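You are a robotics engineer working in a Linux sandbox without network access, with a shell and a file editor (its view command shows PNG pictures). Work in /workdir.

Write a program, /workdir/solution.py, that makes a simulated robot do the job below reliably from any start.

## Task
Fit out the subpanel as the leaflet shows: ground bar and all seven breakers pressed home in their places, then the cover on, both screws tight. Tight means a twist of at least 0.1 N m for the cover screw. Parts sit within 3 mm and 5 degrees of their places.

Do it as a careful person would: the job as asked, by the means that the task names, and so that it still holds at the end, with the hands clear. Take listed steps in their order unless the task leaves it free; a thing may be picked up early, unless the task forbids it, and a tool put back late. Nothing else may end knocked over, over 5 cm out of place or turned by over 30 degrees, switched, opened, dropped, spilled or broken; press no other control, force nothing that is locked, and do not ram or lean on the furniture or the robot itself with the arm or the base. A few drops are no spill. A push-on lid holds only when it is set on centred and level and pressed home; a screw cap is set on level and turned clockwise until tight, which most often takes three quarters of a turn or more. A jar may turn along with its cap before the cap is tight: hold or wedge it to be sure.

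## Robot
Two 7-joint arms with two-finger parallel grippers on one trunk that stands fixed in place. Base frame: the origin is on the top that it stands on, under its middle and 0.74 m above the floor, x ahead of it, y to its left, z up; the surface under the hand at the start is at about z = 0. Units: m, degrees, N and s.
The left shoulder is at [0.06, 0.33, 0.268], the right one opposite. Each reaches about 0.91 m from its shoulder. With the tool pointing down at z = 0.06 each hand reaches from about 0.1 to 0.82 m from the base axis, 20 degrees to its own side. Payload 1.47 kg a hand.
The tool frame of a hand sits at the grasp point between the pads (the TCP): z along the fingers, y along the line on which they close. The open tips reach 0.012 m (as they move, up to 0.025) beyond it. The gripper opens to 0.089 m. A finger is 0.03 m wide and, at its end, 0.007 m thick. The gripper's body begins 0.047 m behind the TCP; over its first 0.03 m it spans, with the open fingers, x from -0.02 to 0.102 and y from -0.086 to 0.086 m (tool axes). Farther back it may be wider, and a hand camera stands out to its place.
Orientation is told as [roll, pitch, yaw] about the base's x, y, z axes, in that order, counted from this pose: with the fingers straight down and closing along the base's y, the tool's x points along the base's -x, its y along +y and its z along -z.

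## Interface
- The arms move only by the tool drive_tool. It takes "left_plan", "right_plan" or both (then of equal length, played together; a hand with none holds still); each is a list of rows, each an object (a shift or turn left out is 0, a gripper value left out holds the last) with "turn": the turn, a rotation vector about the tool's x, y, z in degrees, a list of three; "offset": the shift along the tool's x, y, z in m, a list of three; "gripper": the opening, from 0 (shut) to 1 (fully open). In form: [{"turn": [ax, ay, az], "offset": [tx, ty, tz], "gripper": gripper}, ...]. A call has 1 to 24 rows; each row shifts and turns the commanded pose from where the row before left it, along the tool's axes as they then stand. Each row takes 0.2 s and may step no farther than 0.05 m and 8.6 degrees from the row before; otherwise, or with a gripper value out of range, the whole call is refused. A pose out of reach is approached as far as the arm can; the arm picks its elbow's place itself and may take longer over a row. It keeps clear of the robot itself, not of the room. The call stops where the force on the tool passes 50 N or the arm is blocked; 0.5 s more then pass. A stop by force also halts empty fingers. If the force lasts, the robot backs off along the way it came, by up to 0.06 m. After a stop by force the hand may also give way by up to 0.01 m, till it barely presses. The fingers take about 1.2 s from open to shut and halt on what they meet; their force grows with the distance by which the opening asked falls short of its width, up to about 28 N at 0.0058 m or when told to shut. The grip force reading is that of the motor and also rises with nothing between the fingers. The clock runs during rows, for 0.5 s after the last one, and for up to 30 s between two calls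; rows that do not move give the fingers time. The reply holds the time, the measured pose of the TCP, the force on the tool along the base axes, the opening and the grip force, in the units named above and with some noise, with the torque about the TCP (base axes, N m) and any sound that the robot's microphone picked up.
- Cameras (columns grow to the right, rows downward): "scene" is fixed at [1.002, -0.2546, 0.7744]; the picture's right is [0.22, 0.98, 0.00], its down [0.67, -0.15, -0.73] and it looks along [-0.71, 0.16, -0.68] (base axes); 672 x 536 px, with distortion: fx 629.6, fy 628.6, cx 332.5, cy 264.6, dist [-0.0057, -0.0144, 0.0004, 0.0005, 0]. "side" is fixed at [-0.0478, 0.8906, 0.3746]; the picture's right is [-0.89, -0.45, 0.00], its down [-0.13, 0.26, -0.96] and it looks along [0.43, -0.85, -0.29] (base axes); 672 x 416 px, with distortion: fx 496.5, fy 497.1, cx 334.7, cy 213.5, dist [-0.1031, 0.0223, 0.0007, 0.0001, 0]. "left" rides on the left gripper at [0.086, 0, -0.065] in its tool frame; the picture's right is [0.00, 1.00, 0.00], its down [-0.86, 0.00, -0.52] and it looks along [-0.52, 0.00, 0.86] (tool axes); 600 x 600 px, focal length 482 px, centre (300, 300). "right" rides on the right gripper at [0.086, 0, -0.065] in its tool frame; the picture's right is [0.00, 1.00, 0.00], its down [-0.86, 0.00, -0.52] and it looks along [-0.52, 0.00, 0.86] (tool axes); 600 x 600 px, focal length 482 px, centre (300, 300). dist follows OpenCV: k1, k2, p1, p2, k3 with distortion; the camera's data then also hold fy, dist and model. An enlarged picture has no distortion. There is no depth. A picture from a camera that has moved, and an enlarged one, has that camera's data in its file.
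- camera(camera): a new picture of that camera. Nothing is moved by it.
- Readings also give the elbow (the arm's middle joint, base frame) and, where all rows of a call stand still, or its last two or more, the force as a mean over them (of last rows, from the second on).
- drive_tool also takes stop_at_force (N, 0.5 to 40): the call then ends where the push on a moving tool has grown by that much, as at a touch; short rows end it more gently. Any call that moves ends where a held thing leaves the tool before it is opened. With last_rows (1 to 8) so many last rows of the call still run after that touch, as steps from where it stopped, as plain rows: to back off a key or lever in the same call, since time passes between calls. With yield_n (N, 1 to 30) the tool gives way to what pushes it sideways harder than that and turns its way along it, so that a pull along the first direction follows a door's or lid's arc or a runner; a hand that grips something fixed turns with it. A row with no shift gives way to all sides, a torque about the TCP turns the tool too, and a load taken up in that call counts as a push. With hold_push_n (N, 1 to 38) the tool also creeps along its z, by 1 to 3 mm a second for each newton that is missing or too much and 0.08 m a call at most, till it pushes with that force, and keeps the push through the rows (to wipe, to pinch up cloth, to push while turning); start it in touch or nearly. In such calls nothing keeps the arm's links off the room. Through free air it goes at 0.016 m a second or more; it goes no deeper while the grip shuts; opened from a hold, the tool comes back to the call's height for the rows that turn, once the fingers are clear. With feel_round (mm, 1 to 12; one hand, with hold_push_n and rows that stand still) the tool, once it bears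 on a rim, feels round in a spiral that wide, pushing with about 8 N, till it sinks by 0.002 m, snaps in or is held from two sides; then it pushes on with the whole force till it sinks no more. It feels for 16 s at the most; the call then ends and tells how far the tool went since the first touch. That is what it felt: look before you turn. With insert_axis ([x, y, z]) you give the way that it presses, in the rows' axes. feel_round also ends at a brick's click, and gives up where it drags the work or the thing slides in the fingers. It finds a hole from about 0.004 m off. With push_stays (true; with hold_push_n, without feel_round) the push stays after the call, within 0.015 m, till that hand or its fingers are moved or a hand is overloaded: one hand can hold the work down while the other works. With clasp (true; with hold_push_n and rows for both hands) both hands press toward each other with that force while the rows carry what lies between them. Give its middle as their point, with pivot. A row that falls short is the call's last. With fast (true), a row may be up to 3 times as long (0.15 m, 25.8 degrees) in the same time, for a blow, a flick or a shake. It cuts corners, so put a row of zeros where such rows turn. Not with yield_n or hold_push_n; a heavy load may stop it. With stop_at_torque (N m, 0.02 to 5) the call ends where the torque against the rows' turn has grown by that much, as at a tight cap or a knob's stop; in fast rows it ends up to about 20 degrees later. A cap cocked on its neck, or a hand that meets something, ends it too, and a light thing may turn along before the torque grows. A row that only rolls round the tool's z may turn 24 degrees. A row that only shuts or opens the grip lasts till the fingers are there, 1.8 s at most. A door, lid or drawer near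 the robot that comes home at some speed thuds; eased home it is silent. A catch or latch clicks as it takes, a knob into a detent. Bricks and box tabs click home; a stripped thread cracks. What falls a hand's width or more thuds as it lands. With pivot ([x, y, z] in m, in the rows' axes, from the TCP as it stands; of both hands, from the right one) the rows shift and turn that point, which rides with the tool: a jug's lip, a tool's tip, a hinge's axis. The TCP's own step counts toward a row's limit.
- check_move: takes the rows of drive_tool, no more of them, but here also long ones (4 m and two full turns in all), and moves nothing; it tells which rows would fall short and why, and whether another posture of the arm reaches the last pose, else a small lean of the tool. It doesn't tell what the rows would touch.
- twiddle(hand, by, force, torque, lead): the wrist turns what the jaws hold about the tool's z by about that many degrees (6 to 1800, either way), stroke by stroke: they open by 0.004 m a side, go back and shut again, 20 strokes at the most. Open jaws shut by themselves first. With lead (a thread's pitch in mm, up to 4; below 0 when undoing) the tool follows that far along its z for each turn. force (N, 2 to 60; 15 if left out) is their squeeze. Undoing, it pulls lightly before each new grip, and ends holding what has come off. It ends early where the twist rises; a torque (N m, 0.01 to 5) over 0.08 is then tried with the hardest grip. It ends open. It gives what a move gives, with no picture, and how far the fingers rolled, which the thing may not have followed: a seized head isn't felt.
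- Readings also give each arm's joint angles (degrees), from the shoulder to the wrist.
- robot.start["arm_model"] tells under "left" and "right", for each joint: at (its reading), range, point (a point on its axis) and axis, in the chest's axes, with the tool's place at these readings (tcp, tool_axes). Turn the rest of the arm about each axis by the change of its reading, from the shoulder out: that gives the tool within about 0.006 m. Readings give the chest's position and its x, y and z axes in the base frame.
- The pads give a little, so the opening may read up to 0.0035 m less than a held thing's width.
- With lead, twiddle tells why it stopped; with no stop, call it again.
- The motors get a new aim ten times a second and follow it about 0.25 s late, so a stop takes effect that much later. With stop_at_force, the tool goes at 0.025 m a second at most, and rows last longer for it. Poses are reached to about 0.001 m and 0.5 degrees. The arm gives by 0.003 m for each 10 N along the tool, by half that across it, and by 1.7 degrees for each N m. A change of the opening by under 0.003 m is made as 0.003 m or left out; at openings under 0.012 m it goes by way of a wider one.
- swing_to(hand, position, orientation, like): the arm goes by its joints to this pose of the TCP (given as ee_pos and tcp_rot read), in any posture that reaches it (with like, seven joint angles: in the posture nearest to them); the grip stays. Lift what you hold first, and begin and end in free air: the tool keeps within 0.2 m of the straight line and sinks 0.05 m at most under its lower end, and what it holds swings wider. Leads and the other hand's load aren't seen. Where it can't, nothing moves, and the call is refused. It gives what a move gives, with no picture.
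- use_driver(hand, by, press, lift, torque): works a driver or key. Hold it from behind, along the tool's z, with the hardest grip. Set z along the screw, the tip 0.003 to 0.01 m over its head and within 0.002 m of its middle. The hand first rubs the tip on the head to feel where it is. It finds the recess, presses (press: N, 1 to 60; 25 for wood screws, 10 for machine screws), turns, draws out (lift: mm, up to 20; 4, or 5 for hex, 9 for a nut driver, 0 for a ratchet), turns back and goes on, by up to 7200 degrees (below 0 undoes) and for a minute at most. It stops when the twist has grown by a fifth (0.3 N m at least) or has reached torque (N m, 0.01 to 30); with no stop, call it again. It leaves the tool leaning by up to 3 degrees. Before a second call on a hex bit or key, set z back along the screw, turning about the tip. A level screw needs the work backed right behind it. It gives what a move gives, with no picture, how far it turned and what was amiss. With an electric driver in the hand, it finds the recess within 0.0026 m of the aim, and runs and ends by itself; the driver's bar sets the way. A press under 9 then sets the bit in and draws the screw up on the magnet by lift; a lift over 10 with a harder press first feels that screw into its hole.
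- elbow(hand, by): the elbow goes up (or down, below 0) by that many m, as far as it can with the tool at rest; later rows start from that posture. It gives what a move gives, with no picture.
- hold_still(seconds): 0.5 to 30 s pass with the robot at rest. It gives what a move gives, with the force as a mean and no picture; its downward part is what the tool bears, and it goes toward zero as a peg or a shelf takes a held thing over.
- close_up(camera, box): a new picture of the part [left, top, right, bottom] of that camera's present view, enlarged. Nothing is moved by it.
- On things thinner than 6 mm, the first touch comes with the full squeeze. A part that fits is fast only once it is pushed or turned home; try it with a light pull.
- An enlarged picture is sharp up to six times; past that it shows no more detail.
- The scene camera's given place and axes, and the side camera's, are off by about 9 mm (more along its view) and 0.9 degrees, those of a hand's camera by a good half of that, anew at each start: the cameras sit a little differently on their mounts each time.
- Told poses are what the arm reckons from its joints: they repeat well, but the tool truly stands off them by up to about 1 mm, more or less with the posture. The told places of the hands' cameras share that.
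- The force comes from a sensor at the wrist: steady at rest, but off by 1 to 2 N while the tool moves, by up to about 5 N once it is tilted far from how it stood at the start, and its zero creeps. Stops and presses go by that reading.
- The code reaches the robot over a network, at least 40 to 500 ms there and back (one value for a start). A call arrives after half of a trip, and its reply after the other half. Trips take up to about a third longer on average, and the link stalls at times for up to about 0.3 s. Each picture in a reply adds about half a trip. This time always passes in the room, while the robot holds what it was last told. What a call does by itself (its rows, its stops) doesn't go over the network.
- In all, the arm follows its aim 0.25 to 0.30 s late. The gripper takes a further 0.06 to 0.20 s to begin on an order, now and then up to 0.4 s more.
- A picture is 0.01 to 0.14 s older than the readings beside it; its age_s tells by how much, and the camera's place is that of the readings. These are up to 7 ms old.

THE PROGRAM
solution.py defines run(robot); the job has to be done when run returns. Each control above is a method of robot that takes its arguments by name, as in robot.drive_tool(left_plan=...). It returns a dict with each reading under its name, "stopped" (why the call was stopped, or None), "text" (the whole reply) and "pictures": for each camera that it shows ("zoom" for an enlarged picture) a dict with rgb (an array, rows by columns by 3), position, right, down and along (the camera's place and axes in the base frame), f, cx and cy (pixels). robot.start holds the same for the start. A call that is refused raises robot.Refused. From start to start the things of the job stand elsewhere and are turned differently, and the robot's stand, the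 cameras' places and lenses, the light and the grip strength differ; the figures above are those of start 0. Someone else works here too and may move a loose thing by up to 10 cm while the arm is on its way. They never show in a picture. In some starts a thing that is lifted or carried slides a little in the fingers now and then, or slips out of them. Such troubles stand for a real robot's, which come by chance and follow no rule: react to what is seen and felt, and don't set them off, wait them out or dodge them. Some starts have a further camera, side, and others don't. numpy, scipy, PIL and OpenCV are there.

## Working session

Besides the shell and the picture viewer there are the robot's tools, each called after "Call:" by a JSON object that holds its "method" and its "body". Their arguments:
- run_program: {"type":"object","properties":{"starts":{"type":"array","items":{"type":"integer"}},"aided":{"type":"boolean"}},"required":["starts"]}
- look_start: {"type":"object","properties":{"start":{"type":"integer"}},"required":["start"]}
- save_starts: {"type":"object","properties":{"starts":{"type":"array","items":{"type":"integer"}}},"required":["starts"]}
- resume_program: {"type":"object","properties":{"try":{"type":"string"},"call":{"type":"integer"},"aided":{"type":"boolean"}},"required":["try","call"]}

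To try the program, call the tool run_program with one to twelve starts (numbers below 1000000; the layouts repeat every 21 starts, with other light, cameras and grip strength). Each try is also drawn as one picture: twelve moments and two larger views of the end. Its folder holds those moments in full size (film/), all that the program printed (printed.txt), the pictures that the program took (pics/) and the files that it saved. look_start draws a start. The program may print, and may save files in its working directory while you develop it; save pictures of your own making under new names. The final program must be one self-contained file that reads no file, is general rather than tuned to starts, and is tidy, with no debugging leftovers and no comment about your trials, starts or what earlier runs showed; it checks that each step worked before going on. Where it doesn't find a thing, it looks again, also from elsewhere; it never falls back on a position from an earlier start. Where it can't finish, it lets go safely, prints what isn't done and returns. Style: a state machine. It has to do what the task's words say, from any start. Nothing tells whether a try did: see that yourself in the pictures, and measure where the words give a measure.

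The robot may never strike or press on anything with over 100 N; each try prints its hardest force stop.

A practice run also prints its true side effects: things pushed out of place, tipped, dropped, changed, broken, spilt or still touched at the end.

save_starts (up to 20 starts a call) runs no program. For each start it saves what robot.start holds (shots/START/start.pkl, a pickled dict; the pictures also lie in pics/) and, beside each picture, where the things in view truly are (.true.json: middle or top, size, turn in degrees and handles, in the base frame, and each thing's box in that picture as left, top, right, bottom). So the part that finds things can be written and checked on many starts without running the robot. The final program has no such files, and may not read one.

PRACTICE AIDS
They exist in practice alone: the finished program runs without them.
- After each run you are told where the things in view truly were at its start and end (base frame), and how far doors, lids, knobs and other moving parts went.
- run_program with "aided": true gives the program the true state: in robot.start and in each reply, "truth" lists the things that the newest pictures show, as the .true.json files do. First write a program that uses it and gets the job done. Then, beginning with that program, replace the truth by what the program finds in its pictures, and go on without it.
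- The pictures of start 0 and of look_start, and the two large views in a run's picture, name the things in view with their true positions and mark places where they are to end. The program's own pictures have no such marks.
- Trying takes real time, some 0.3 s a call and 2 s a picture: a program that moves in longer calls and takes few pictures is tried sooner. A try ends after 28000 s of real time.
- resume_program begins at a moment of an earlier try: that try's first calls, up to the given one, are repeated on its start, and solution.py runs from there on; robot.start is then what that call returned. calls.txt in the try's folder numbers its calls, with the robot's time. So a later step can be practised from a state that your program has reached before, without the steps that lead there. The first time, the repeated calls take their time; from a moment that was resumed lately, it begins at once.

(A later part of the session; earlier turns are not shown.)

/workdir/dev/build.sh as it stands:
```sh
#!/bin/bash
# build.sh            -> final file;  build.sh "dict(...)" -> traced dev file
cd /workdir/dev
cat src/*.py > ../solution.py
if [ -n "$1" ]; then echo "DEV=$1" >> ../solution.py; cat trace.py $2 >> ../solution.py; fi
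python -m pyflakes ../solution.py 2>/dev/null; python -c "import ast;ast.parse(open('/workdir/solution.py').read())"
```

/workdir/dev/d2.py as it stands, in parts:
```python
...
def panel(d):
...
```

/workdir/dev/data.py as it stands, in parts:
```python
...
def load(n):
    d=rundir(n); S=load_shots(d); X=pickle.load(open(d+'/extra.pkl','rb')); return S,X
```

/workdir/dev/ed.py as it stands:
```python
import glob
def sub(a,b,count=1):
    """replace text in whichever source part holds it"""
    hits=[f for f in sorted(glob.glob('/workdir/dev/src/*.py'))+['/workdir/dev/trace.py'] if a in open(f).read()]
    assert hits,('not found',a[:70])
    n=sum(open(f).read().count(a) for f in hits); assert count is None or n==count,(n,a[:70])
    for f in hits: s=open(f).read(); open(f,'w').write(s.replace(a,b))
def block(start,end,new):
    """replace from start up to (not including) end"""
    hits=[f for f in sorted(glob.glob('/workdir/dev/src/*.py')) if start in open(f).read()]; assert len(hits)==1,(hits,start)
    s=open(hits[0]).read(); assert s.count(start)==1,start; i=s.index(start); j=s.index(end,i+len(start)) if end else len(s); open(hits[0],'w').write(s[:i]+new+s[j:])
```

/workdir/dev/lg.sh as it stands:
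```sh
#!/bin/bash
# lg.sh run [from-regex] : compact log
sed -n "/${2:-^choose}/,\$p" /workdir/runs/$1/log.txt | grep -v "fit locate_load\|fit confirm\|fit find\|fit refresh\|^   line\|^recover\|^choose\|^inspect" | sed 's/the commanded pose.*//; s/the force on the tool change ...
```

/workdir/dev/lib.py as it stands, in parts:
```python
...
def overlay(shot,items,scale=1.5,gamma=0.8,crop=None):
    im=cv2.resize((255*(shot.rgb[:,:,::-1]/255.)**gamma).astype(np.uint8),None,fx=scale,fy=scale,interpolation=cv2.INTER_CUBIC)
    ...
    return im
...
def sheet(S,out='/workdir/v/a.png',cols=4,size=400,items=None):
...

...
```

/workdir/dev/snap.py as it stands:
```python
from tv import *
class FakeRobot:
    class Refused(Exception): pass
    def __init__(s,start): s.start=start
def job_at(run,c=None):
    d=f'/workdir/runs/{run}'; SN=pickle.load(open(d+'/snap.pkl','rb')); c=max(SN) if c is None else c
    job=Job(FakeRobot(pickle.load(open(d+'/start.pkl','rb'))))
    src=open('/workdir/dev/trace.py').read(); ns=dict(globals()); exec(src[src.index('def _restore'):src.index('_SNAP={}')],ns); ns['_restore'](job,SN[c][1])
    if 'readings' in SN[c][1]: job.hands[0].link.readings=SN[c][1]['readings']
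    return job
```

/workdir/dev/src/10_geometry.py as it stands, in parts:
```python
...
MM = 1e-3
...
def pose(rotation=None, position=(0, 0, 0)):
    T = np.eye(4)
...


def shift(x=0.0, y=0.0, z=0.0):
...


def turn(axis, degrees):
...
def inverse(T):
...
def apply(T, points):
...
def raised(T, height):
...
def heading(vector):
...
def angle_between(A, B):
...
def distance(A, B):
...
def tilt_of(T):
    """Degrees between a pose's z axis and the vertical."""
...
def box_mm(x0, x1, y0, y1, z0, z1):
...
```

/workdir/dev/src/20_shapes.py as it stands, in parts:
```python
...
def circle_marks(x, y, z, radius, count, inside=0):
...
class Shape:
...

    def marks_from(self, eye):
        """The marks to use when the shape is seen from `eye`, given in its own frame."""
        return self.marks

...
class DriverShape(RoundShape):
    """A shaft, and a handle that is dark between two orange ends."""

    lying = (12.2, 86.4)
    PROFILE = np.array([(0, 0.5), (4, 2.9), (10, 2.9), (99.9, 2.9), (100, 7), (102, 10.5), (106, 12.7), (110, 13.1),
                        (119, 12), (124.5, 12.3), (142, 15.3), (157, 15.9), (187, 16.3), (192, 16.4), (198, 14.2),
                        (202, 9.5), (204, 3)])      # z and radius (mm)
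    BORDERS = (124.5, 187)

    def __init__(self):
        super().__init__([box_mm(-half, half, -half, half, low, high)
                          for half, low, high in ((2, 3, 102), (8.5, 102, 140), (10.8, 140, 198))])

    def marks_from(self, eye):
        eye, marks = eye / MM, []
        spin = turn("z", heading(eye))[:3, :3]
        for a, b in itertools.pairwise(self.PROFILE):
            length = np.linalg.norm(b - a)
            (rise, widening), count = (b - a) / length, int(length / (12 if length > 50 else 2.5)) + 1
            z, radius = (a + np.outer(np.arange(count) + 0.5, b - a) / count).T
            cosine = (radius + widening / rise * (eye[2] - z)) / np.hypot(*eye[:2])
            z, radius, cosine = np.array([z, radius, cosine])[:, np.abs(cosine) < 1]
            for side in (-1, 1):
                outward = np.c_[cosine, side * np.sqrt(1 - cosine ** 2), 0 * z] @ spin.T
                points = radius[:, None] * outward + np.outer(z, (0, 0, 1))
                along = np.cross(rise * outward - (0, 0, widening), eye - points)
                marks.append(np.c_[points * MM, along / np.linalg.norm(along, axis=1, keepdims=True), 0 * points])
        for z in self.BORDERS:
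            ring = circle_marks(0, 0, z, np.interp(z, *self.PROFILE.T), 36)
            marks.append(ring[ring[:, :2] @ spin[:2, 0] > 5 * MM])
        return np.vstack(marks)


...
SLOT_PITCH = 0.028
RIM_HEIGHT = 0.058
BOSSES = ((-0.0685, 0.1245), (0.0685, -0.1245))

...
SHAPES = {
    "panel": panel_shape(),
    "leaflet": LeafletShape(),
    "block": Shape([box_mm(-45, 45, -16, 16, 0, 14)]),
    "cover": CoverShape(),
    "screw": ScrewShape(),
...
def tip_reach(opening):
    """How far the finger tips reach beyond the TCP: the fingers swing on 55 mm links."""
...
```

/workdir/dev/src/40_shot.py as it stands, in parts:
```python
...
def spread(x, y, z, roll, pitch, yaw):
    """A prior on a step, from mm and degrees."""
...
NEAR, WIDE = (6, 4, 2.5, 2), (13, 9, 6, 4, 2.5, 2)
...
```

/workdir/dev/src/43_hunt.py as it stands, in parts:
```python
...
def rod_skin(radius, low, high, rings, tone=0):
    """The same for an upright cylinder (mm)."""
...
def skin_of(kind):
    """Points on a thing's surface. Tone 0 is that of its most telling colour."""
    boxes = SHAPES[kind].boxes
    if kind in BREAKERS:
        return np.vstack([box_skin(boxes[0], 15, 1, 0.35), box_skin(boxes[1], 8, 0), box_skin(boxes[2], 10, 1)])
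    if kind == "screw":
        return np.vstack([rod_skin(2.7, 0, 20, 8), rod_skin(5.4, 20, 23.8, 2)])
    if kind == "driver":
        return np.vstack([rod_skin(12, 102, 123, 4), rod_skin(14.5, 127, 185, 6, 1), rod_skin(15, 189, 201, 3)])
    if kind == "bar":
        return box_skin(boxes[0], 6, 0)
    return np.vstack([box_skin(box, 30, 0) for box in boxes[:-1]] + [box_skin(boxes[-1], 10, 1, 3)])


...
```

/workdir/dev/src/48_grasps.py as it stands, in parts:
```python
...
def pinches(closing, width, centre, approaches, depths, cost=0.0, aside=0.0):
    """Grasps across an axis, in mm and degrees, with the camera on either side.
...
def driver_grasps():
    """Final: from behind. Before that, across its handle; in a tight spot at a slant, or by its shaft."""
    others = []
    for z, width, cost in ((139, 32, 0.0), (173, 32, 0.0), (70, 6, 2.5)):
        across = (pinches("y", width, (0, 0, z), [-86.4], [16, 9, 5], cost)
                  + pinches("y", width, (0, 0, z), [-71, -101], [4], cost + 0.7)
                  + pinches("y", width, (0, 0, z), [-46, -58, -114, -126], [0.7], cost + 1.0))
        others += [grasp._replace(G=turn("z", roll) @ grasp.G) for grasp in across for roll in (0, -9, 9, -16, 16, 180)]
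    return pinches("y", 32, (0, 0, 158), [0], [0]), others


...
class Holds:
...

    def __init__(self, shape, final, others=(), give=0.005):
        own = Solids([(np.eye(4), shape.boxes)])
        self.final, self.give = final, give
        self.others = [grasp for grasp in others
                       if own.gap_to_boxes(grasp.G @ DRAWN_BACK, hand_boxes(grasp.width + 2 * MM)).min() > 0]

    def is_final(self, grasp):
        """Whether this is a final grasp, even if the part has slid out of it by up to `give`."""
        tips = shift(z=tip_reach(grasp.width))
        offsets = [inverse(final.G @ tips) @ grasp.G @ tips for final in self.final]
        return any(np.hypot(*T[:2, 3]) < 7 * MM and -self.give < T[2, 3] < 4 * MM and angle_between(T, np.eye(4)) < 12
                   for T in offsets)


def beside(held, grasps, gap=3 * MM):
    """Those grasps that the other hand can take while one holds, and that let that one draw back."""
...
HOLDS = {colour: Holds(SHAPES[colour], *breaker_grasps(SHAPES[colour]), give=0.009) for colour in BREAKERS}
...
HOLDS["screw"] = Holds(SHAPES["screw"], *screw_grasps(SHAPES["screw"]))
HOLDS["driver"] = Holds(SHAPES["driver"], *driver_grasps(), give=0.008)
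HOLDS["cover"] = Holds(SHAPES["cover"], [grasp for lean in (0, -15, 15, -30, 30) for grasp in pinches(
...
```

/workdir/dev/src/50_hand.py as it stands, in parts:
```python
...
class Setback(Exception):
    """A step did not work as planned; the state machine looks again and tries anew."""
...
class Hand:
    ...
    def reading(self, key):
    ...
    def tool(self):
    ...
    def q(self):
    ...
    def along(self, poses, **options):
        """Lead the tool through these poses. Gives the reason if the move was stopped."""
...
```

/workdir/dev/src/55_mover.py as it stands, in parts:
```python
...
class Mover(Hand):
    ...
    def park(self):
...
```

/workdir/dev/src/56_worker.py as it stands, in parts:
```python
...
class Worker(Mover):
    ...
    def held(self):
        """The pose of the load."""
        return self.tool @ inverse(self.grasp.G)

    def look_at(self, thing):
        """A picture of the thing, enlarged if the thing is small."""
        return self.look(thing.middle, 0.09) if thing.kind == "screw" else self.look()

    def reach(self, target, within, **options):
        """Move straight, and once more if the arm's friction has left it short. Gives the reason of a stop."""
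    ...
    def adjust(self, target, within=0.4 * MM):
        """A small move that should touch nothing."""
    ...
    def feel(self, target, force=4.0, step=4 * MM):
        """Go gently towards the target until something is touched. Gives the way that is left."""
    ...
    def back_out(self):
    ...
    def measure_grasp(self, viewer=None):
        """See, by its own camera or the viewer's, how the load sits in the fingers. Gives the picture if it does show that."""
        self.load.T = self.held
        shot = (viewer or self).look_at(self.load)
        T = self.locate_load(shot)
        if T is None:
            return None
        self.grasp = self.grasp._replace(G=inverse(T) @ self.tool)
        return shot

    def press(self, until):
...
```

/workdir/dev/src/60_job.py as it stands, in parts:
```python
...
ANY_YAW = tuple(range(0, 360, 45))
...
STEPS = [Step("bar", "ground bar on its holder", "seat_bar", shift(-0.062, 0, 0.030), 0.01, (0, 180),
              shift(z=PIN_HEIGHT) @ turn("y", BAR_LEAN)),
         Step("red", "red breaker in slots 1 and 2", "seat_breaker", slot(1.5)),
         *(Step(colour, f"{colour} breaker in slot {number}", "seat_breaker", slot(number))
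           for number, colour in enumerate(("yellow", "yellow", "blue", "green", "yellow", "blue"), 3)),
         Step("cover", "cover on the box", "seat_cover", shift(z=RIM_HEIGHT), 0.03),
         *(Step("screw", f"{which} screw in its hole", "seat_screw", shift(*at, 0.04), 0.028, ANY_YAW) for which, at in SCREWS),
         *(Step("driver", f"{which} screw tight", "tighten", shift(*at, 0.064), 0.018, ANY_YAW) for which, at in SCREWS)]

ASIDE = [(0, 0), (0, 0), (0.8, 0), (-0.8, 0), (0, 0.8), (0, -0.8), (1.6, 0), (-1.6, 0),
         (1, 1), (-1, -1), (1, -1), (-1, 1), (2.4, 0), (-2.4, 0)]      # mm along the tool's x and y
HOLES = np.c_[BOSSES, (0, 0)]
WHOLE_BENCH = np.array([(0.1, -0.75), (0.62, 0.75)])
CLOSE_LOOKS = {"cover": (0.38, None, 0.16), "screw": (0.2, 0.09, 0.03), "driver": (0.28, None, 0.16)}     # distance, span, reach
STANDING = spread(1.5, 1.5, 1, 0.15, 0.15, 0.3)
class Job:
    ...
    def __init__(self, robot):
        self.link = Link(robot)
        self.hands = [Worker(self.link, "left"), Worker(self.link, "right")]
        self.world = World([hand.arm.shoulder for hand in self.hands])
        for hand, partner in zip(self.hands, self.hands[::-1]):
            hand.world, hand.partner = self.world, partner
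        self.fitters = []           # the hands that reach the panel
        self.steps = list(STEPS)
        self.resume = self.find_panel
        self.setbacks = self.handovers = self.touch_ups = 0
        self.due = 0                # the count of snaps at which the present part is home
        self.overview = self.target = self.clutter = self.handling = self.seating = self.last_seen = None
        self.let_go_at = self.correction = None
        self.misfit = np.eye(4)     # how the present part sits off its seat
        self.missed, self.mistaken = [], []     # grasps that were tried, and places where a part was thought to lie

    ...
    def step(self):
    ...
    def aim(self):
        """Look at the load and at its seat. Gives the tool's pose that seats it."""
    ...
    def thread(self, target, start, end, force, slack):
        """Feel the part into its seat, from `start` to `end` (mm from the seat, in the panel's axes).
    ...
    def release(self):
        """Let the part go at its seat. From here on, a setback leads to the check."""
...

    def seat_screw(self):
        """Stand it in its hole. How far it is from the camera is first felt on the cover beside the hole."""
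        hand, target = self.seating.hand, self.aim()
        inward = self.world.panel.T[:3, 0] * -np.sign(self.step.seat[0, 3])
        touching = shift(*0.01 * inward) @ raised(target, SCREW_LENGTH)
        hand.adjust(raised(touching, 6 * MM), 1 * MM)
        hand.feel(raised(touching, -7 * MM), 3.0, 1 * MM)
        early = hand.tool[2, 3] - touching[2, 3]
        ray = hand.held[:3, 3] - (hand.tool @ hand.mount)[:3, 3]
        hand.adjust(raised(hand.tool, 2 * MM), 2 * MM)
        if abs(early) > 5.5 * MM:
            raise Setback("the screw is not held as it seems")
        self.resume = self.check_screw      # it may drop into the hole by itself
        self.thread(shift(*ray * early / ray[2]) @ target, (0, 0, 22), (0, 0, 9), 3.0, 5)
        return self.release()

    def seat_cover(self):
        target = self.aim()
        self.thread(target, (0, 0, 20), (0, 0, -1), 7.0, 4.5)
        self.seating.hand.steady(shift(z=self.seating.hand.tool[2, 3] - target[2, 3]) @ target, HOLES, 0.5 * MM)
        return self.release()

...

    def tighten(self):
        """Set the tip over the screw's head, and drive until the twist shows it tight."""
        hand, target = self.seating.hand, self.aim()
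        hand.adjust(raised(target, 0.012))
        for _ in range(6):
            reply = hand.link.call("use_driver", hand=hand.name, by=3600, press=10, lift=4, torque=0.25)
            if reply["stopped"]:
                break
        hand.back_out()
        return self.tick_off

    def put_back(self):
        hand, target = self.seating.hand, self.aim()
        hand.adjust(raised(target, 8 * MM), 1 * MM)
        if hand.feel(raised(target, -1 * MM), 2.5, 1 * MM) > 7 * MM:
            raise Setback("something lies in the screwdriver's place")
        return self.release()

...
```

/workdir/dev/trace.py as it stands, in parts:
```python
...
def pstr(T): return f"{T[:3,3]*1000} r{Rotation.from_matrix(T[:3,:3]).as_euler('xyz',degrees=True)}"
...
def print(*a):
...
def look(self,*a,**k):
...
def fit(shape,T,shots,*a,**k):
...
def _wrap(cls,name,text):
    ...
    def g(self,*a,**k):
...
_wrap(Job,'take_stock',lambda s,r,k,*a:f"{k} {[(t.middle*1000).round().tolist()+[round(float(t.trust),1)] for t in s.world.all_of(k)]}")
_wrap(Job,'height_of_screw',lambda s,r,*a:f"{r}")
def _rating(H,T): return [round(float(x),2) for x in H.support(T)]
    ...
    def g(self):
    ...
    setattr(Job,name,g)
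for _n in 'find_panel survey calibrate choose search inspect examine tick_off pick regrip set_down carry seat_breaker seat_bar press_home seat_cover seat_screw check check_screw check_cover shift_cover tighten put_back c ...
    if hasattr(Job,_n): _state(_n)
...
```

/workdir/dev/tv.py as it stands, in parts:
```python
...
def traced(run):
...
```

```bash
cd /workdir/dev; cat > e15.py <<'E'
from ed import *
block('    PROFILE = np.array([(0, 0.5)','    def marks_from(self, eye):\n        eye, marks = eye / MM','''    PROFILE = np.array([(0, 0.8), (4, 2.7), (15, 3), (103.4, 3), (103.5, 7), (105.5, 10.5), (109.5, 12.7), (113.5, 13.1),
                        (122.5, 12.2), (128.3, 12.4), (145, 15.5), (160, 16.1), (190, 16.3), (195, 16.4), (200.5, 14.2),
                        (204.5, 9.5), (206.3, 3)])      # z and radius (mm)
    BORDERS = (15, 128.3, 190)      # where its colour changes

    def __init__(self):
        super().__init__([box_mm(-half, half, -half, half, low, high)
                          for half, low, high in ((2, 3, 105), (8.5, 105, 143), (10.8, 143, 201))])

''')
sub('int(length / (12 if length > 50 else 2.5)) + 1','int(length / (6 if length > 50 else 2.5)) + 1')
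sub('''            ring = circle_marks(0, 0, z, np.interp(z, *self.PROFILE.T), 36)
            marks.append(ring[ring[:, :2] @ spin[:2, 0] > 5 * MM])''','''            radius = np.interp(z, *self.PROFILE.T)
            ring = circle_marks(0, 0, z, radius, 36)
            marks.append(ring[ring[:, :2] @ spin[:2, 0] > 0.35 * radius * MM])''')
sub('rod_skin(12, 102, 123, 4), rod_skin(14.5, 127, 185, 6, 1), rod_skin(15, 189, 201, 3)','rod_skin(12, 105, 126, 4), rod_skin(14.5, 130, 188, 6, 1), rod_skin(15, 192, 204, 3)')
sub('((139, 32, 0.0), (173, 32, 0.0), (70, 6, 2.5))','((141, 32, 0.0), (176, 32, 0.0), (73, 6, 2.5))')
sub('pinches("y", 32, (0, 0, 158), [0], [0])','pinches("y", 32, (0, 0, 161), [0], [0])')
sub('def __init__(self, shape, final, others=(), give=0.005):','def __init__(self, shape, final, others=(), give=0.005, skew=12):')
sub('self.final, self.give = final, give','self.final, self.give, self.skew = final, give, skew')
sub('even if the part has slid out of it by up to `give`."""','even if the part has slid out of it by up to `give` or turned by `skew`."""')
sub('''        return any(np.hypot(*T[:2, 3]) < 7 * MM and -self.give < T[2, 3] < 4 * MM and angle_between(T, np.eye(4)) < 12
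                   for T in offsets)''','''        return any(np.hypot(*T[:2, 3]) < 7 * MM and -self.give < T[2, 3] < 4 * MM
                   and angle_between(T, np.eye(4)) < self.skew for T in offsets)''')
sub('*driver_grasps(), give=0.008)','*driver_grasps(), give=0.008, skew=6)')
sub('RIM_HEIGHT = 0.058\n','RIM_HEIGHT, COVER_HEIGHT = 0.058, 0.060\n')
sub('shift(*at, 0.064), 0.018, ANY_YAW)','shift(*at, 0.06), 0.022, ANY_YAW)')
sub('''        self.grasp = self.grasp._replace(G=inverse(T) @ self.tool)
        return shot
''','''        self.held = T
        return shot

    def upright_at(self, axis, height, degrees=0.0):
        """The tool's pose that has the load on a frame's z axis, at this height and turned on clockwise by these degrees."""
        yaw = heading((inverse(axis) @ self.held)[:3, 0])
        return axis @ shift(z=height) @ turn("z", yaw - degrees) @ self.grasp.G

    def spin(self, axis, height, degrees, step, **options):
        """Turn the load about that axis, by `step` degrees a row. Gives the reason if the turn was stopped."""
        turns = np.linspace(0, degrees, int(abs(degrees) / step) + 2)[1:]
        try:
            return self.along([self.upright_at(axis, height, by) for by in turns], **options)
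        finally:
            self.way_out = raised(self.tool, 0.06)
''')
sub('''        return self.tool @ inverse(self.grasp.G)

    def look_at''','''        return self.tool @ inverse(self.grasp.G)

    @held.setter
    def held(self, T):
        self.grasp = self.grasp._replace(G=inverse(T) @ self.tool)

    def look_at''')
block('    def seat_screw(self):','    def seat_cover(self):','''    def sound(self):
        """Touch the cover beside the hole with the load's tip, as one picture doesn't tell how far away that is.

        Gives the seat's pose.
        """
        hand, target = self.seating.hand, self.aim()
        seat = target @ inverse(hand.grasp.G)
        inward = shift(*self.world.panel.T[:3, 0] * -0.014 * np.sign(self.step.seat[0, 3]))
        beside_hole, touching = (inward @ raised(target, height) for height in (self.step.clear, COVER_HEIGHT - self.step.seat[2, 3]))
        hand.adjust(beside_hole, 1 * MM)
        hand.adjust(raised(touching, 6 * MM), 1 * MM)
        hand.feel(raised(touching, -7 * MM), 2.5, 1 * MM)
        early = hand.tool[2, 3] - touching[2, 3]
        hand.adjust(beside_hole, 2 * MM)
        if abs(early) > 5.5 * MM:
            raise Setback(f"the {hand.load.name} is not held as it seems")
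        ray = hand.held[:3, 3] - (hand.tool @ hand.mount)[:3, 3]
        hand.held = shift(*-ray * early / ray[2]) @ hand.held
        return seat

    def seat_screw(self):
        """Stand it in its hole."""
        seat = self.sound()
        self.resume = self.check_screw      # it may drop into the hole by itself
        self.thread(seat @ self.seating.hand.grasp.G, (0, 0, 22), (0, 0, 9), 3.0, 5)
        return self.release()

''')
block('    def tighten(self):','    def put_back(self):','''    def find_tip(self):
        """Find the tip by touch and by a close look, and bring it over the screw."""
        hand = self.seating.hand
        hand.partner.park()
        self.bore, self.heights = self.sound(), []
        shot = hand.look(hand.held[:3, 3], 0.04)
        T, share = fit(hand.load.shape, hand.held, [shot], spread(0.01, 0.01, 0.01, 0.7, 0.7, 0.01), hand.tool)
        aside = np.array(ASIDE[self.setbacks % len(ASIDE)]) * MM
        hand.held = (T if share > 0.4 else hand.held) @ shift(*aside)
        hand.adjust(hand.upright_at(self.bore, self.step.clear), 1 * MM)
        return self.stroke

    def stroke(self):
        """Wind the wrist back, feel the tip into the recess and turn. The tip's height tells how the screw goes down."""
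        hand, bore, heights = self.seating.hand, self.bore, self.heights
        clear = heights[-1] + 6.5 * MM if heights else 0.015
        hand.adjust(hand.upright_at(bore, clear), 1 * MM)
        hand.spin(bore, clear, np.degrees(hand.q[6]) - STROKE / 2, 22, fast=True)
        hand.adjust(hand.upright_at(bore, clear), 1 * MM)
        if hand.feel(hand.upright_at(bore, -4 * MM), 3.0, 1 * MM) < 1.2 * MM:
            self.steps.insert(0, next(step for step in STEPS if step.kind == "screw" and distance(step.seat, self.step.seat) < 0.03))
            raise Setback("the screw is not in its hole")
        stopped = self.drive_screw(STROKE, 8)
        heights.append(hand.held[2, 3] - bore[2, 3])
        if stopped:
            return self.check_twist
        if len(heights) > 2 and heights[-3] - heights[-1] < 0.7 * MM:
            raise Setback("the screw does not go down")
        return self.stroke

    def drive_screw(self, degrees, step):
        """Press and turn. Gives whether the twist has ended the turn."""
        hand = self.seating.hand
        stopped = hand.spin(self.bore, hand.held[2, 3] - self.bore[2, 3], degrees, step, hold_push_n=10.0, stop_at_torque=TWIST)
        if stopped and "torque" not in stopped:
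            raise Setback(f"the screwdriver was stopped: {stopped}")
        return bool(stopped)

    def check_twist(self):
        """The screw is tight if it is down on the cover and bears the twist once more."""
        if not self.drive_screw(20, 2):
            return self.stroke
        if abs(self.heights[-1]) > 2 * MM:
            raise Setback("the screw is tight, but it does not seem to be down")
        self.seating.hand.back_out()
        return self.tick_off

''')
sub('f"{which} screw tight", "tighten"','f"{which} screw tight", "find_tip"')
sub('HOLES = np.c_[BOSSES, (0, 0)]\n','HOLES = np.c_[BOSSES, (0, 0)]\nSTROKE, TWIST = 290, 0.2        # degrees that the wrist turns at a time, and N m at which a screw is tight for sure\n')
sub('self.let_go_at = self.correction = None\n','self.let_go_at = self.correction = None\n        self.bore, self.heights = None, []      # the present screw\'s axis, and the tip\'s height on it after each stroke\n')
sub('shift_cover tighten put_back','shift_cover find_tip stroke check_twist put_back')
sub("_wrap(Job,'height_of_screw'","_wrap(Job,'drive_screw',lambda s,r,*a:f\"{r} h {(s.seating.hand.held-s.bore)[:3,3]*1000} q7 {np.degrees(s.seating.hand.q[6]):.0f} F{s.seating.hand.reading('wrist_force')} M{s.seating.hand.reading('torque').tolist()}\")\n_wrap(Job,'sound',lambda s,r,*a:f\"load in tool {pstr(inverse(s.seating.hand.grasp.G))}\")\n_wrap(Job,'height_of_screw'")
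E
python e15.py; cat > x3.py <<'E'
from snap import *
job=job_at('034_start21',747); G0=job.hands[0].grasp.G@np.eye(4); shape=SHAPES['driver']
get,S,F=traced('035_start21'); s=get(757)[0]; P=job.world.panel
T=s.tool@inverse(G0)@shift(z=-3); T=s.tool@inverse(G0)@shift(z=-3*MM)
pads=s.tool@shift(z=tip_reach(.0335)-5*MM)
for k in range(3):
    T,sh=fit(shape,T,[s],spread(1,1,1,.6,1.5,.6),pads,NEAR,[P.solid]); print('own',pstr(inverse(s.tool)@T),sh)
L=inverse(s.tool)@T; ray=L[:3,3]-s.hand.mount[:3,3]; L=shift(*ray*(.1826-L[2,3])/ray[2])@L; print('touched',pstr(L))
ims=[]
for run,c in (('035_start21',753),('035_start21',756),('035_start21',772),('036_start21',774)):
    z=traced(run)[0](c)[0]; out=[]
    for dx,dy in ((0,0),(1.5,0),(-1.5,0),(0,1.5),(0,-1.5),(1.5,1.5),(-1.5,-1.5)):
        T0=z.tool@turn('y',dx/183*57.3)@turn('x',-dy/183*57.3)@L
        T,sh=fit(shape,T0,[z],spread(.01,.01,.01,.7,.7,.01),z.tool); out.append(f"{((inverse(z.tool)@T)[:2,3]*1000).round(1)} {sh:.2f}")
        if (dx,dy)==(0,0): ims.append(overlay(z,[(shape,T)],1.5,.7))
    print(c,*out)
sheet(ims,cols=4,size=420,items=[753,756,772,774])
E
python x3.py
```

```text
own [ -4.79   0.88 182.47] rpy[179.42  -2.14   0.  ] 0.7536231884057971
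own [ -4.74   0.91 182.2 ] rpy[179.41  -2.19   0.01] 0.7608695652173914
own [ -4.71   0.93 182.12] rpy[179.41  -2.19   0.01] 0.7536231884057971
touched [ -4.87   0.92 182.6 ] rpy[179.41  -2.19   0.01]
753 [-2.6  1.2] 0.88 [-2.5  1.2] 0.88 [-2.7  1.2] 0.88 [-2.6  1.2] 0.88 [-2.6  1.2] 0.88 [-2.5  1.2] 0.88 [-2.7  1.1] 0.93
756 [-4.8  0.9] 0.95 [-4.8  0.9] 0.93 [-4.8  0.9] 0.95 [-4.8  0.9] 0.95 [-4.8  0.9] 0.95 [-4.8  0.9] 0.93 [-4.8  0.9] 0.95
772 [-2.7  1.1] 0.93 [-2.6  1.1] 0.93 [-2.8  1. ] 0.95 [-2.6  1.1] 0.93 [-2.7  1.1] 0.93 [-2.5  1.1] 0.93 [-2.8  1. ] 0.95
774 [-2.7  1. ] 0.95 [-2.6  1. ] 0.95 [-2.7  1. ] 0.98 [-2.7  1. ] 0.95 [-2.7  1. ] 0.98 [-2.6  1. ] 0.95 [-2.7  1. ] 0.98
```

View /workdir/v/a.png

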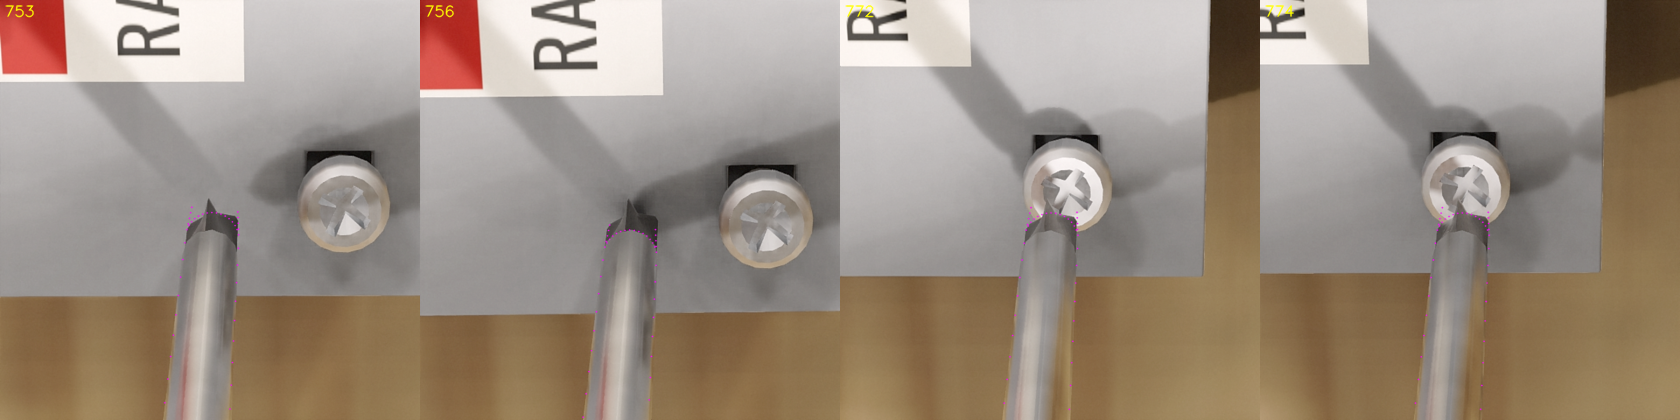

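```bash
cd /workdir/dev; python - <<'E'
from ed import *
sub("BORDERS = (15, 128.3, 190)      # where its colour changes","BORDERS = ((15, 1), (128.3, -1), (190, 1))      # where it gets brighter or darker")
sub("""        for z in self.BORDERS:
            radius = np.interp(z, *self.PROFILE.T)
            ring = circle_marks(0, 0, z, radius, 36)
""","""        for z, brighter in self.BORDERS:
            radius = np.interp(z, *self.PROFILE.T)
            ring = circle_marks(0, 0, z, radius, 36)
            ring[:, 8] = brighter
""")
E
python x3.py; cat w10.py w11.py
```

```text
own [ -4.79   0.91 182.48] rpy[179.41  -2.14   0.01] 0.7391304347826086
own [ -4.74   0.94 182.2 ] rpy[179.4   -2.19   0.01] 0.7318840579710145
own [ -4.73   0.95 182.12] rpy[179.4   -2.2    0.01] 0.7318840579710145
touched [ -4.89   0.94 182.6 ] rpy[179.4   -2.2    0.01]
753 [-4.8  0.9] 1.00 [-4.8  0.9] 1.00 [-4.8  0.9] 1.00 [-4.8  0.9] 1.00 [-4.8  0.9] 1.00 [-4.8  0.9] 1.00 [-4.8  0.9] 1.00
756 [-4.8  0.9] 0.97 [-4.8  0.9] 0.97 [-4.8  0.9] 0.97 [-4.8  0.9] 0.97 [-4.8  0.9] 0.97 [-4.8  0.9] 0.97 [-4.8  0.9] 0.97
772 [-4.9  0.8] 1.00 [-4.8  0.8] 1.00 [-4.9  0.8] 1.00 [-4.9  0.8] 1.00 [-4.9  0.8] 1.00 [-4.8  0.8] 1.00 [-4.9  0.8] 1.00
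774 [-4.9  0.7] 1.00 [-4.9  0.7] 1.00 [-4.9  0.7] 1.00 [-4.9  0.7] 1.00 [-4.9  0.7] 1.00 [-4.9  0.7] 1.00 [-4.9  0.7] 1.00
from v6 import *
from snap import FakeRobot
import time
DR=pickle.load(open('dr.pkl','rb'))
def djob(n):
    S,X,sv,W0,area=setup(n); job=Job(FakeRobot(X['start'])); W=job.world; W.panel,W.leaflet=W0.panel,W0.leaflet
    job.fitters=[h for h in job.hands if np.linalg.norm(W.panel.middle[:2]-h.arm.shoulder[:2])<.66]
    for s in STEPS[1:9]: W.panel.shape=W.panel.shape.joined(SHAPES[s.kind],s.seat)
    d,b=DR[n]; W.loose=[Thing('block',SHAPES['block'].resting('+z',*b[0]['centre'][:2],90))]
    th=Thing('driver',SHAPES['driver'].resting('+z',*d['centre'][:2],d['yaw']+180)); W.loose.append(th)
    job.steps=STEPS[11:]; job.handling=Handling(job.step,job.hands,job.fitters); return job,th
if __name__=='__main__':
  for n in range(21):
    job,th=djob(n); out=[]
    for h in job.hands:
        P=sorted(ways_to_pick(h,th,HOLDS['driver'].others,[],job.handling),key=lambda p:p.cost)
        out.append(f"{h.name[0]}{'*' if h in job.fitters else ' '} {len(P):3d} "+(f"{P[0].cost:4.1f} {(apply(P[0].grasp.G,(0,0,tip_reach(.032)))*1000).round()} {(th.T@P[0].grasp.G)[:3,2].round(1)}" if P else '')+f" fin {min([g.cost for g in job.handling.finals[h]],default=-1):.1f}")
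    print(n,(th.middle*1000).round()[:2],' | '.join(out))
from w10 import *
def sample_grasps(count,zr,width):
    d=np.random.default_rng(0); out=[]
    for z,pitch,roll,depth in d.uniform((zr[0],-50,-30,-3),(zr[1],50,30,8),(count,4)):
        if depth+15*abs(np.sin(np.radians(pitch)))*.5<4: continue
        for g in pinches('y',width,(0,0,z),[-86.4+pitch],[depth]): out.append((g._replace(G=turn('z',roll)@g.G),(round(z),round(pitch),round(roll),round(depth))))
    return out
A=sample_grasps(1500,(135,180),32); B=sample_grasps(1500,(50,84),6)
for n in (2,6,9,8,20,16,15,5,4):
    job,th=djob(n); print(n,th.middle*1000)
    job.handling.effort=lambda h,g:0
    for name,L in (('handle',A),('shaft',B)):
      for h in job.hands:
        lab={id(g.G):l for g,l in L}
        P=sorted(sum([ways_to_pick(h,th,[g for g,_ in L[k:k+500]],[],job.handling) for k in range(0,len(L),500)],[]),key=lambda p:p.cost)
        if P: print('  ',name,h.name,len(P),[(round(float(p.cost),1),lab[id(p.grasp.G)],round(p.grasp.play*1000)) for p in P[:4]])
```

```bash
cd /workdir/dev; python - <<'E'
from ed import *
sub('((141, 32, 0.0), (176, 32, 0.0), (73, 6, 2.5))','((139, 32, 0.0), (176, 32, 0.0), (73, 6, 2.5))')
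E
python - <<'E'
from w10 import *
H=HOLDS['driver']; import collections
C=collections.Counter((round(apply(g.G,(0,0,tip_reach(g.width)))[2]*1000),round(tilt_of(g.G)),bool(beside(g,H.final))) for g in H.others); print(sorted(C.items()))
E
time python w10.py
```

```text
[((72, 94, True), 24), ((72, 109, True), 12), ((73, 54, True), 12), ((73, 66, True), 12), ((73, 94, True), 12), ((73, 122, True), 6), ((73, 134, True), 6), ((74, 79, True), 12), ((138, 94, True), 24), ((138, 109, False), 12), ((139, 54, True), 6), ((139, 66, True), 12), ((139, 94, True), 12), ((139, 122, False), 12), ((139, 134, False), 12), ((140, 79, True), 12), ((175, 94, False), 24), ((175, 109, False), 12), ((176, 54, False), 6), ((176, 66, False), 12), ((176, 94, False), 12), ((176, 122, False), 12), ((176, 134, False), 12), ((177, 79, False), 12)]
0 [ 215. -126.] l*  92  2.8 [  5.  -1. 139.] [ 0.2  0.  -1. ] fin 0.2 | r* 117  3.4 [  5.  -1. 139.] [ 0.2  0.  -1. ] fin 0.2
1 [206. 143.] l*  94  5.7 [  4.   1. 177.] [-0.3  0.1 -1. ] fin 0.4 | r*  57  3.2 [  9.  -1. 138.] [ 0.1  0.1 -1. ] fin -1.0
2 [217. 289.] l*   6 11.1 [ 1. -0. 73.] [ 0.2  0.5 -0.9] fin 0.1 | r    0  fin -1.0
3 [ 215. -102.] l*  58  3.5 [  4.  -1. 140.] [ 0.3  0.2 -0.9] fin 0.2 | r*  68  3.7 [  5.  -1. 139.] [ 0.3 -0.  -1. ] fin 0.2
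4 [172. 348.] l*  53  6.2 [  1.  -0. 176.] [ 0.1 -0.5 -0.9] fin 0.1 | r    0  fin -1.0
5 [211. 378.] l*  30  6.1 [  1.  -0. 176.] [ 0.2 -0.5 -0.8] fin 0.1 | r    0  fin -1.0
6 [201. 297.] l*  19  8.5 [  1.  -0. 176.] [ 0.1 -0.5 -0.9] fin 0.1 | r    4  9.0 [ 4.  1. 74.] [-0.1  0.3 -1. ] fin -1.0
7 [ 218. -115.] l*  48  3.6 [  5.  -1. 139.] [ 0.3 -0.  -1. ] fin 0.2 | r*  52  3.9 [  5.  -1. 139.] [ 0.3 -0.  -1. ] fin 0.2
8 [174. 249.] l*  64  8.4 [ 1.  0. 73.] [-0.1  0.5 -0.9] fin 0.1 | r   18  5.7 [ 5.  1. 73.] [-0.3  0.  -1. ] fin -1.0
9 [206. 282.] l*   6  9.8 [  0.  -0. 176.] [ 0.2 -0.6 -0.8] fin 0.1 | r    0  fin -1.0
10 [220. -46.] l*  87  3.5 [  5.  -1. 139.] [ 0.3  0.  -1. ] fin 0.2 | r*  79  3.6 [  5.  -1. 139.] [ 0.3  0.  -1. ] fin 0.1
11 [ 223. -119.] l*  38  3.7 [  5.  -1. 139.] [ 0.3  0.  -1. ] fin 0.2 | r*  51  4.1 [  5.  -1. 139.] [ 0.3  0.  -1. ] fin 0.2
12 [ 164. -135.] l* 117  2.0 [  9.   0. 138.] [-0.  0. -1.] fin 0.2 | r* 121  2.6 [  9.   0. 138.] [-0.  0. -1.] fin 0.2
13 [195. -36.] l* 142  2.3 [  5.   0. 139.] [ 0.  0. -1.] fin 0.2 | r* 127  2.3 [  5.   0. 139.] [ 0.  0. -1.] fin 0.1
14 [ 215. -147.] l*  72  2.9 [  5.  -1. 139.] [ 0.2  0.  -1. ] fin 0.2 | r*  82  3.7 [  5.  -1. 139.] [ 0.2  0.  -1. ] fin 0.1
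15 [220. 366.] l*  16  6.6 [  1.  -0. 176.] [ 0.3 -0.5 -0.8] fin 0.1 | r    0  fin -1.0
16 [159.  99.] l*  88  5.8 [  4.  -1. 177.] [ 0.1  0.3 -1. ] fin 3.3 | r*  63  6.9 [  5.  -1. 139.] [ 0.3  0.  -1. ] fin -1.0
17 [147. 451.] l* 103  4.8 [  4.   0. 175.] [-0.  -0.3 -1. ] fin 0.1 | r    0  fin -1.0
18 [176. 396.] l*  48  5.6 [  4.  -1. 175.] [ 0.1 -0.3 -0.9] fin 0.1 | r    0  fin -1.0
19 [178.  99.] l* 106  3.9 [  4.   0. 140.] [ 0.1  0.2 -1. ] fin 0.3 | r* 126  2.4 [  5.   0. 139.] [ 0. -0. -1.] fin 0.7
20 [160. 196.] l*  85  6.6 [  4.   1. 177.] [-0.3  0.2 -0.9] fin 0.4 | r*  40  4.9 [  1.   0. 139.] [-0.3  0.5 -0.9] fin -1.0
real	1m18.034s
user	1m17.639s
sys	0m0.512s
```

```bash
cd /workdir/dev; ./build.sh "dict(setbacks=3,resume=('034_start21',740),snap=741,state='regrip',truth=('cover screw','driver'))"
```

```text
(no output)
```

Call:
{"method": "resume_program", "body": {"try": "034_start21", "call": 740}}

```text
start 21: the program ran to its end; ended at 1747 s after 226 calls; force stops 0; side effects: none; picture: runs/039_start21/film.png
truly, at the start (base frame, m): steel cover middle [0.38, -0.362, 0.011], turned -92.0 degrees; red double breaker middle [0.446, 0.112, 0.027], turned -174.0 degrees; yellow breaker middle [0.346, 0.17, 0.013], turned -94.0 degrees; yellow breaker middle [0.121, 0.165, 0.013], turned 101.0 degrees; blue breaker middle [0.097, -0.103, 0.013], turned 48.0 degrees; green breaker middle [0.222, 0.183, 0.013], turned -159.0 degrees; yellow breaker middle [0.221, 0.288, 0.035], turned -74.0 degrees; blue breaker middle [0.213, 0.381, 0.013], turned -139.0 degrees; ground bar middle [0.342, 0.304, 0.006], turned 69.0 degrees; cover screw middle [0.475, 0.036, 0.004], turned -5.0 degrees; cover screw middle [0.261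, 0.107, 0.004], turned 39.0 degrees; subpanel leaflet middle [0.6, -0.035, 0.133], turned -91.0 degrees; subpanel screwdriver middle [0.215, -0.126, 0.015], turned -76.0 degrees; screw block middle [0.208, 0.068, 0.007], turned -90.0 degrees
truly, at the end (base frame, m): steel cover middle [0.345, -0.06, 0.069], turned -90.0 degrees; red double breaker middle [0.345, 0.024, 0.047], turned -90.0 degrees; yellow breaker middle [0.345, -0.018, 0.047], turned -90.0 degrees; yellow breaker middle [0.345, -0.13, 0.047], turned -90.0 degrees; blue breaker middle [0.345, -0.074, 0.047], turned -90.0 degrees; green breaker middle [0.345, -0.102, 0.047], turned -90.0 degrees; yellow breaker middle [0.345, -0.046, 0.047], turned -90.0 degrees; blue breaker middle [0.345, -0.158, 0.047], turned -90.0 degrees; cover screw middle [0.276, 0.065, 0.052], turned 124.0 degrees; cover screw middle [0.414, -0.184, 0.052], turned 139.0 degrees; blue handwheel middle [0.31, -0.537, 0.01], turned -90.0 degrees; red handwheel middle [0.24, -0.537, 0.01], turned -90.0 degrees; red handwheel middle [0.38, -0.537, 0.01], turned -90.0 degrees; bonnet nut middle [0.31, -0.607, 0.008], turned -90.0 degrees; bonnet nut middle [0.24, -0.607, 0.008], turned -90.0 degrees; valve cartridge middle [0.315, -0.682, 0.028], turned -90.0 degrees
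The subpanel is fitted out.
```

```bash
cd /workdir/dev; ./lg.sh 039_start21 regrip | grep -v "^stroke\|^   feel\|stop_at_force" | cut -c1-170; cp -r src src_bak_run039
```

```text
regrip call 740 t 1286
   locate_load left by left d[0.7 0.1 0.1] a1.3 trust 0.0
   locate_load left by left d[ 0.   0.2 -0.1] a0.1 trust 0.0
   locate_load left by right d[-4.5 -0.7  7.2] a1.0 trust 0.0
>> Setback: the right hand has missed the screwdriver and closed to 26 mm.
regrip call 754 t 1308
   locate_load left by left d[ 4.   0.7 -6. ] a0.9 trust 0.0
carry call 755 t 1308
   locate_load left by left d[ 0.3 -0.1 -0.2] a0.1 trust 0.0
   fit panel_in panel+ pic758 share 0.87 d[0.6 0.5 1.2] a0.3
find_tip call 761 t 1318
   locate_load left by left d[-0.1 -0.  -0.1] a0.1 trust 0.0
   fit panel_in panel+ pic763 share 0.85 d[0.4 0.6 0.9] a0.2
   sound load in tool [ -4.7   1.  181.5] r[179.4  -2.3  -0. ]
   drive_screw False h [ 0.2 -0.2  6.1] q7 -136 F[-2.   0.1  7.8] M[0.1, 0.1, -0.02]
   drive_screw False h [ 0.8 -1.4  5.1] q7 -148 F[-2.1  0.6  9.1] M[0.18, 0.15, -0.04]
   drive_screw False h [ 0.1 -0.4  4.2] q7 -148 F[-1.8  0.4  9.6] M[0.21, -0.01, -0.03]
   drive_screw False h [ 0.5 -0.6  3.6] q7 -147 F[-1.8  0.2  9.6] M[0.23, 0.03, -0.02]
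   drive_screw False h [ 0.9 -0.5  2.7] q7 -147 F[-0.8  0.3  7.6] M[0.28, -0.06, -0.02]
   drive_screw False h [ 0.6 -0.5  1.6] q7 -146 F[-2.2 -0.1  9.3] M[0.1, 0.16, -0.03]
   drive_screw False h [-0.1 -0.1  0.9] q7 -146 F[-1.3  0.6  9.5] M[0.22, 0.15, -0.05]
   drive_screw False h [ 0.  -0.5  0.2] q7 -146 F[-0.8  1.2  9.6] M[0.34, -0.02, -0.02]
   [831]  left {'hold_push_n': 10.0, 'stop_at_torque': 0.2} ['stopped in row 10 (left hand): the torque grew by the amount asked; 
   drive_screw True h [ 1.2 -0.8  0.2] q7 67 F[-0.6 -0.7  0.6] M[0.06, -0.04, -0.02]
check_twist call 831 t 1480
   [832]  left {'hold_push_n': 10.0, 'stop_at_torque': 0.2} ['stopped in row 5 (left hand): the torque grew by the amount asked; 
   drive_screw True h [ 1.2 -0.6  0.1] q7 62 F[-0.5 -0.6  0.8] M[0.06, -0.02, -0.01]
tick_off call 833 t 1483
>> Done: near screw tight.
regrip call 833 t 1483
   locate_load left by left d[-0.7 -0.2 -0.1] a0.5 trust 0.0
   locate_load left by left d[ 0.2  0.2 -0.4] a0.1 trust 0.0
   locate_load left by right d[-0.3 -0.5  1.8] a1.2 trust 0.0
   close_on right driver 30.0/32.0 at [ 395.4 -203.2  208.4] lean 76 G [-19.1  -3.  124.9] r[   0.  -54. -171.] F[0.3 0.9 1.4]
regrip call 845 t 1502
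   locate_load right by right d[-0.3  0.7 -0.9] a0.8 trust 0.0
   locate_load right by right d[-0.2 -0.   0.2] a0.0 trust 0.0
   locate_load right by left d[0.1 0.1 1.6] a0.4 trust 0.0
   close_on left driver 33.1/32.0 at [416.  -90.3 258.3] lean 65 G [  0.    0.  185.7] r[180.   0.   0.] F[-1.  -0.8  0.6]
regrip call 858 t 1522
   locate_load left by left d[ 0.5 -1.  -0.5] a0.4 trust 0.0
carry call 859 t 1522
   locate_load left by left d[ 0.1 -0.1  0.1] a0.2 trust 0.0
   fit panel_in panel+ pic862 share 0.82 d[-0.   0.1  0.1] a0.3
find_tip call 865 t 1534
   locate_load left by left d[ 0.2  0.  -0.2] a0.0 trust 0.0
   fit panel_in panel+ pic866 share 0.79 d[ 0.1  0.6 -0.1] a0.3
   sound load in tool [  0.8  -1.8 185.5] r[-179.6    0.2   -0. ]
   drive_screw False h [ 0.4 -2.1  6.1] q7 -134 F[-1.4 -1.3  8.9] M[-0.03, 0.05, 0.0]
   drive_screw False h [ 0.6 -2.8  5.2] q7 -144 F[-0.6 -0.2  7.6] M[0.15, -0.12, 0.0]
   drive_screw False h [ 0.3 -2.7  4.1] q7 -145 F[-1.  -0.1  7.8] M[0.11, 0.05, 0.0]
   drive_screw False h [ 0.2 -3.6  3.5] q7 -145 F[-1.7 -1.3  8.2] M[-0.13, 0.03, 0.0]
   drive_screw False h [-0.7 -2.8  2.5] q7 -144 F[-1.5  0.2 10.2] M[0.29, 0.12, 0.0]
   drive_screw False h [-1.  -1.9  1.7] q7 -145 F[-2.2  0.  10.3] M[0.2, 0.29, -0.01]
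   drive_screw False h [-1.6 -0.6  1. ] q7 -145 F[-1.3  0.6  9. ] M[0.27, 0.14, 0.0]
   drive_screw False h [-1.8 -0.3 -0.2] q7 -145 F[-1.7 -0.1  9.4] M[0.25, 0.23, 0.14]
   [934]  left {'hold_push_n': 10.0, 'stop_at_torque': 0.2} ['stopped in row 5 (left hand): the torque grew by the amount asked; 
   drive_screw True h [-0.9  0.2 -0.1] q7 106 F[-0.3 -0.4  1. ] M[0.06, -0.02, -0.02]
check_twist call 934 t 1695
   [935]  left {'hold_push_n': 10.0, 'stop_at_torque': 0.2} ['stopped in row 5 (left hand): the torque grew by the amount asked; 
   drive_screw True h [-0.8  0.3  0.2] q7 101 F[-0.5 -0.7  0.8] M[0.07, 0.01, 0.0]
tick_off call 936 t 1698
>> Done: far screw tight.
regrip call 936 t 1698
   locate_load left by left d[-0.5  0.3 -0.8] a0.0 trust 0.0
   locate_load left by left d[-0.1  0.2 -0.2] a0.1 trust 0.0
   locate_load left by right d[-1.7 -1.   1.3] a0.9 trust 0.0
   close_on right driver 32.8/32.0 at [ 336.3 -214.6  246.8] lean 54 G [-15.4   2.4 140. ] r[180.   86.4 171. ] F[0.8 1.  0.5]
regrip call 948 t 1717
   locate_load right by right d[ 0.8 -0.3  0. ] a0.5 trust 0.0
carry call 949 t 1717
   locate_load right by right d[0.3 0.1 0.3] a0.1 trust 0.0
   fit panel_in panel+ pic953 share 0.85 d[-0.2 -0.6  0.6] a0.1
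put_back call 956 t 1732
   locate_load right by right d[ 0.2 -0.1  0. ] a0.2 trust 0.0
   fit panel_in panel+ pic957 share 0.00 d[0. 0. 0.] a0.0
check_driver call 961 t 1738
tick_off call 965 t 1743
>> Done: screwdriver back in its place.
finish call 965 t 1743
>> The subpanel is fitted out.
```

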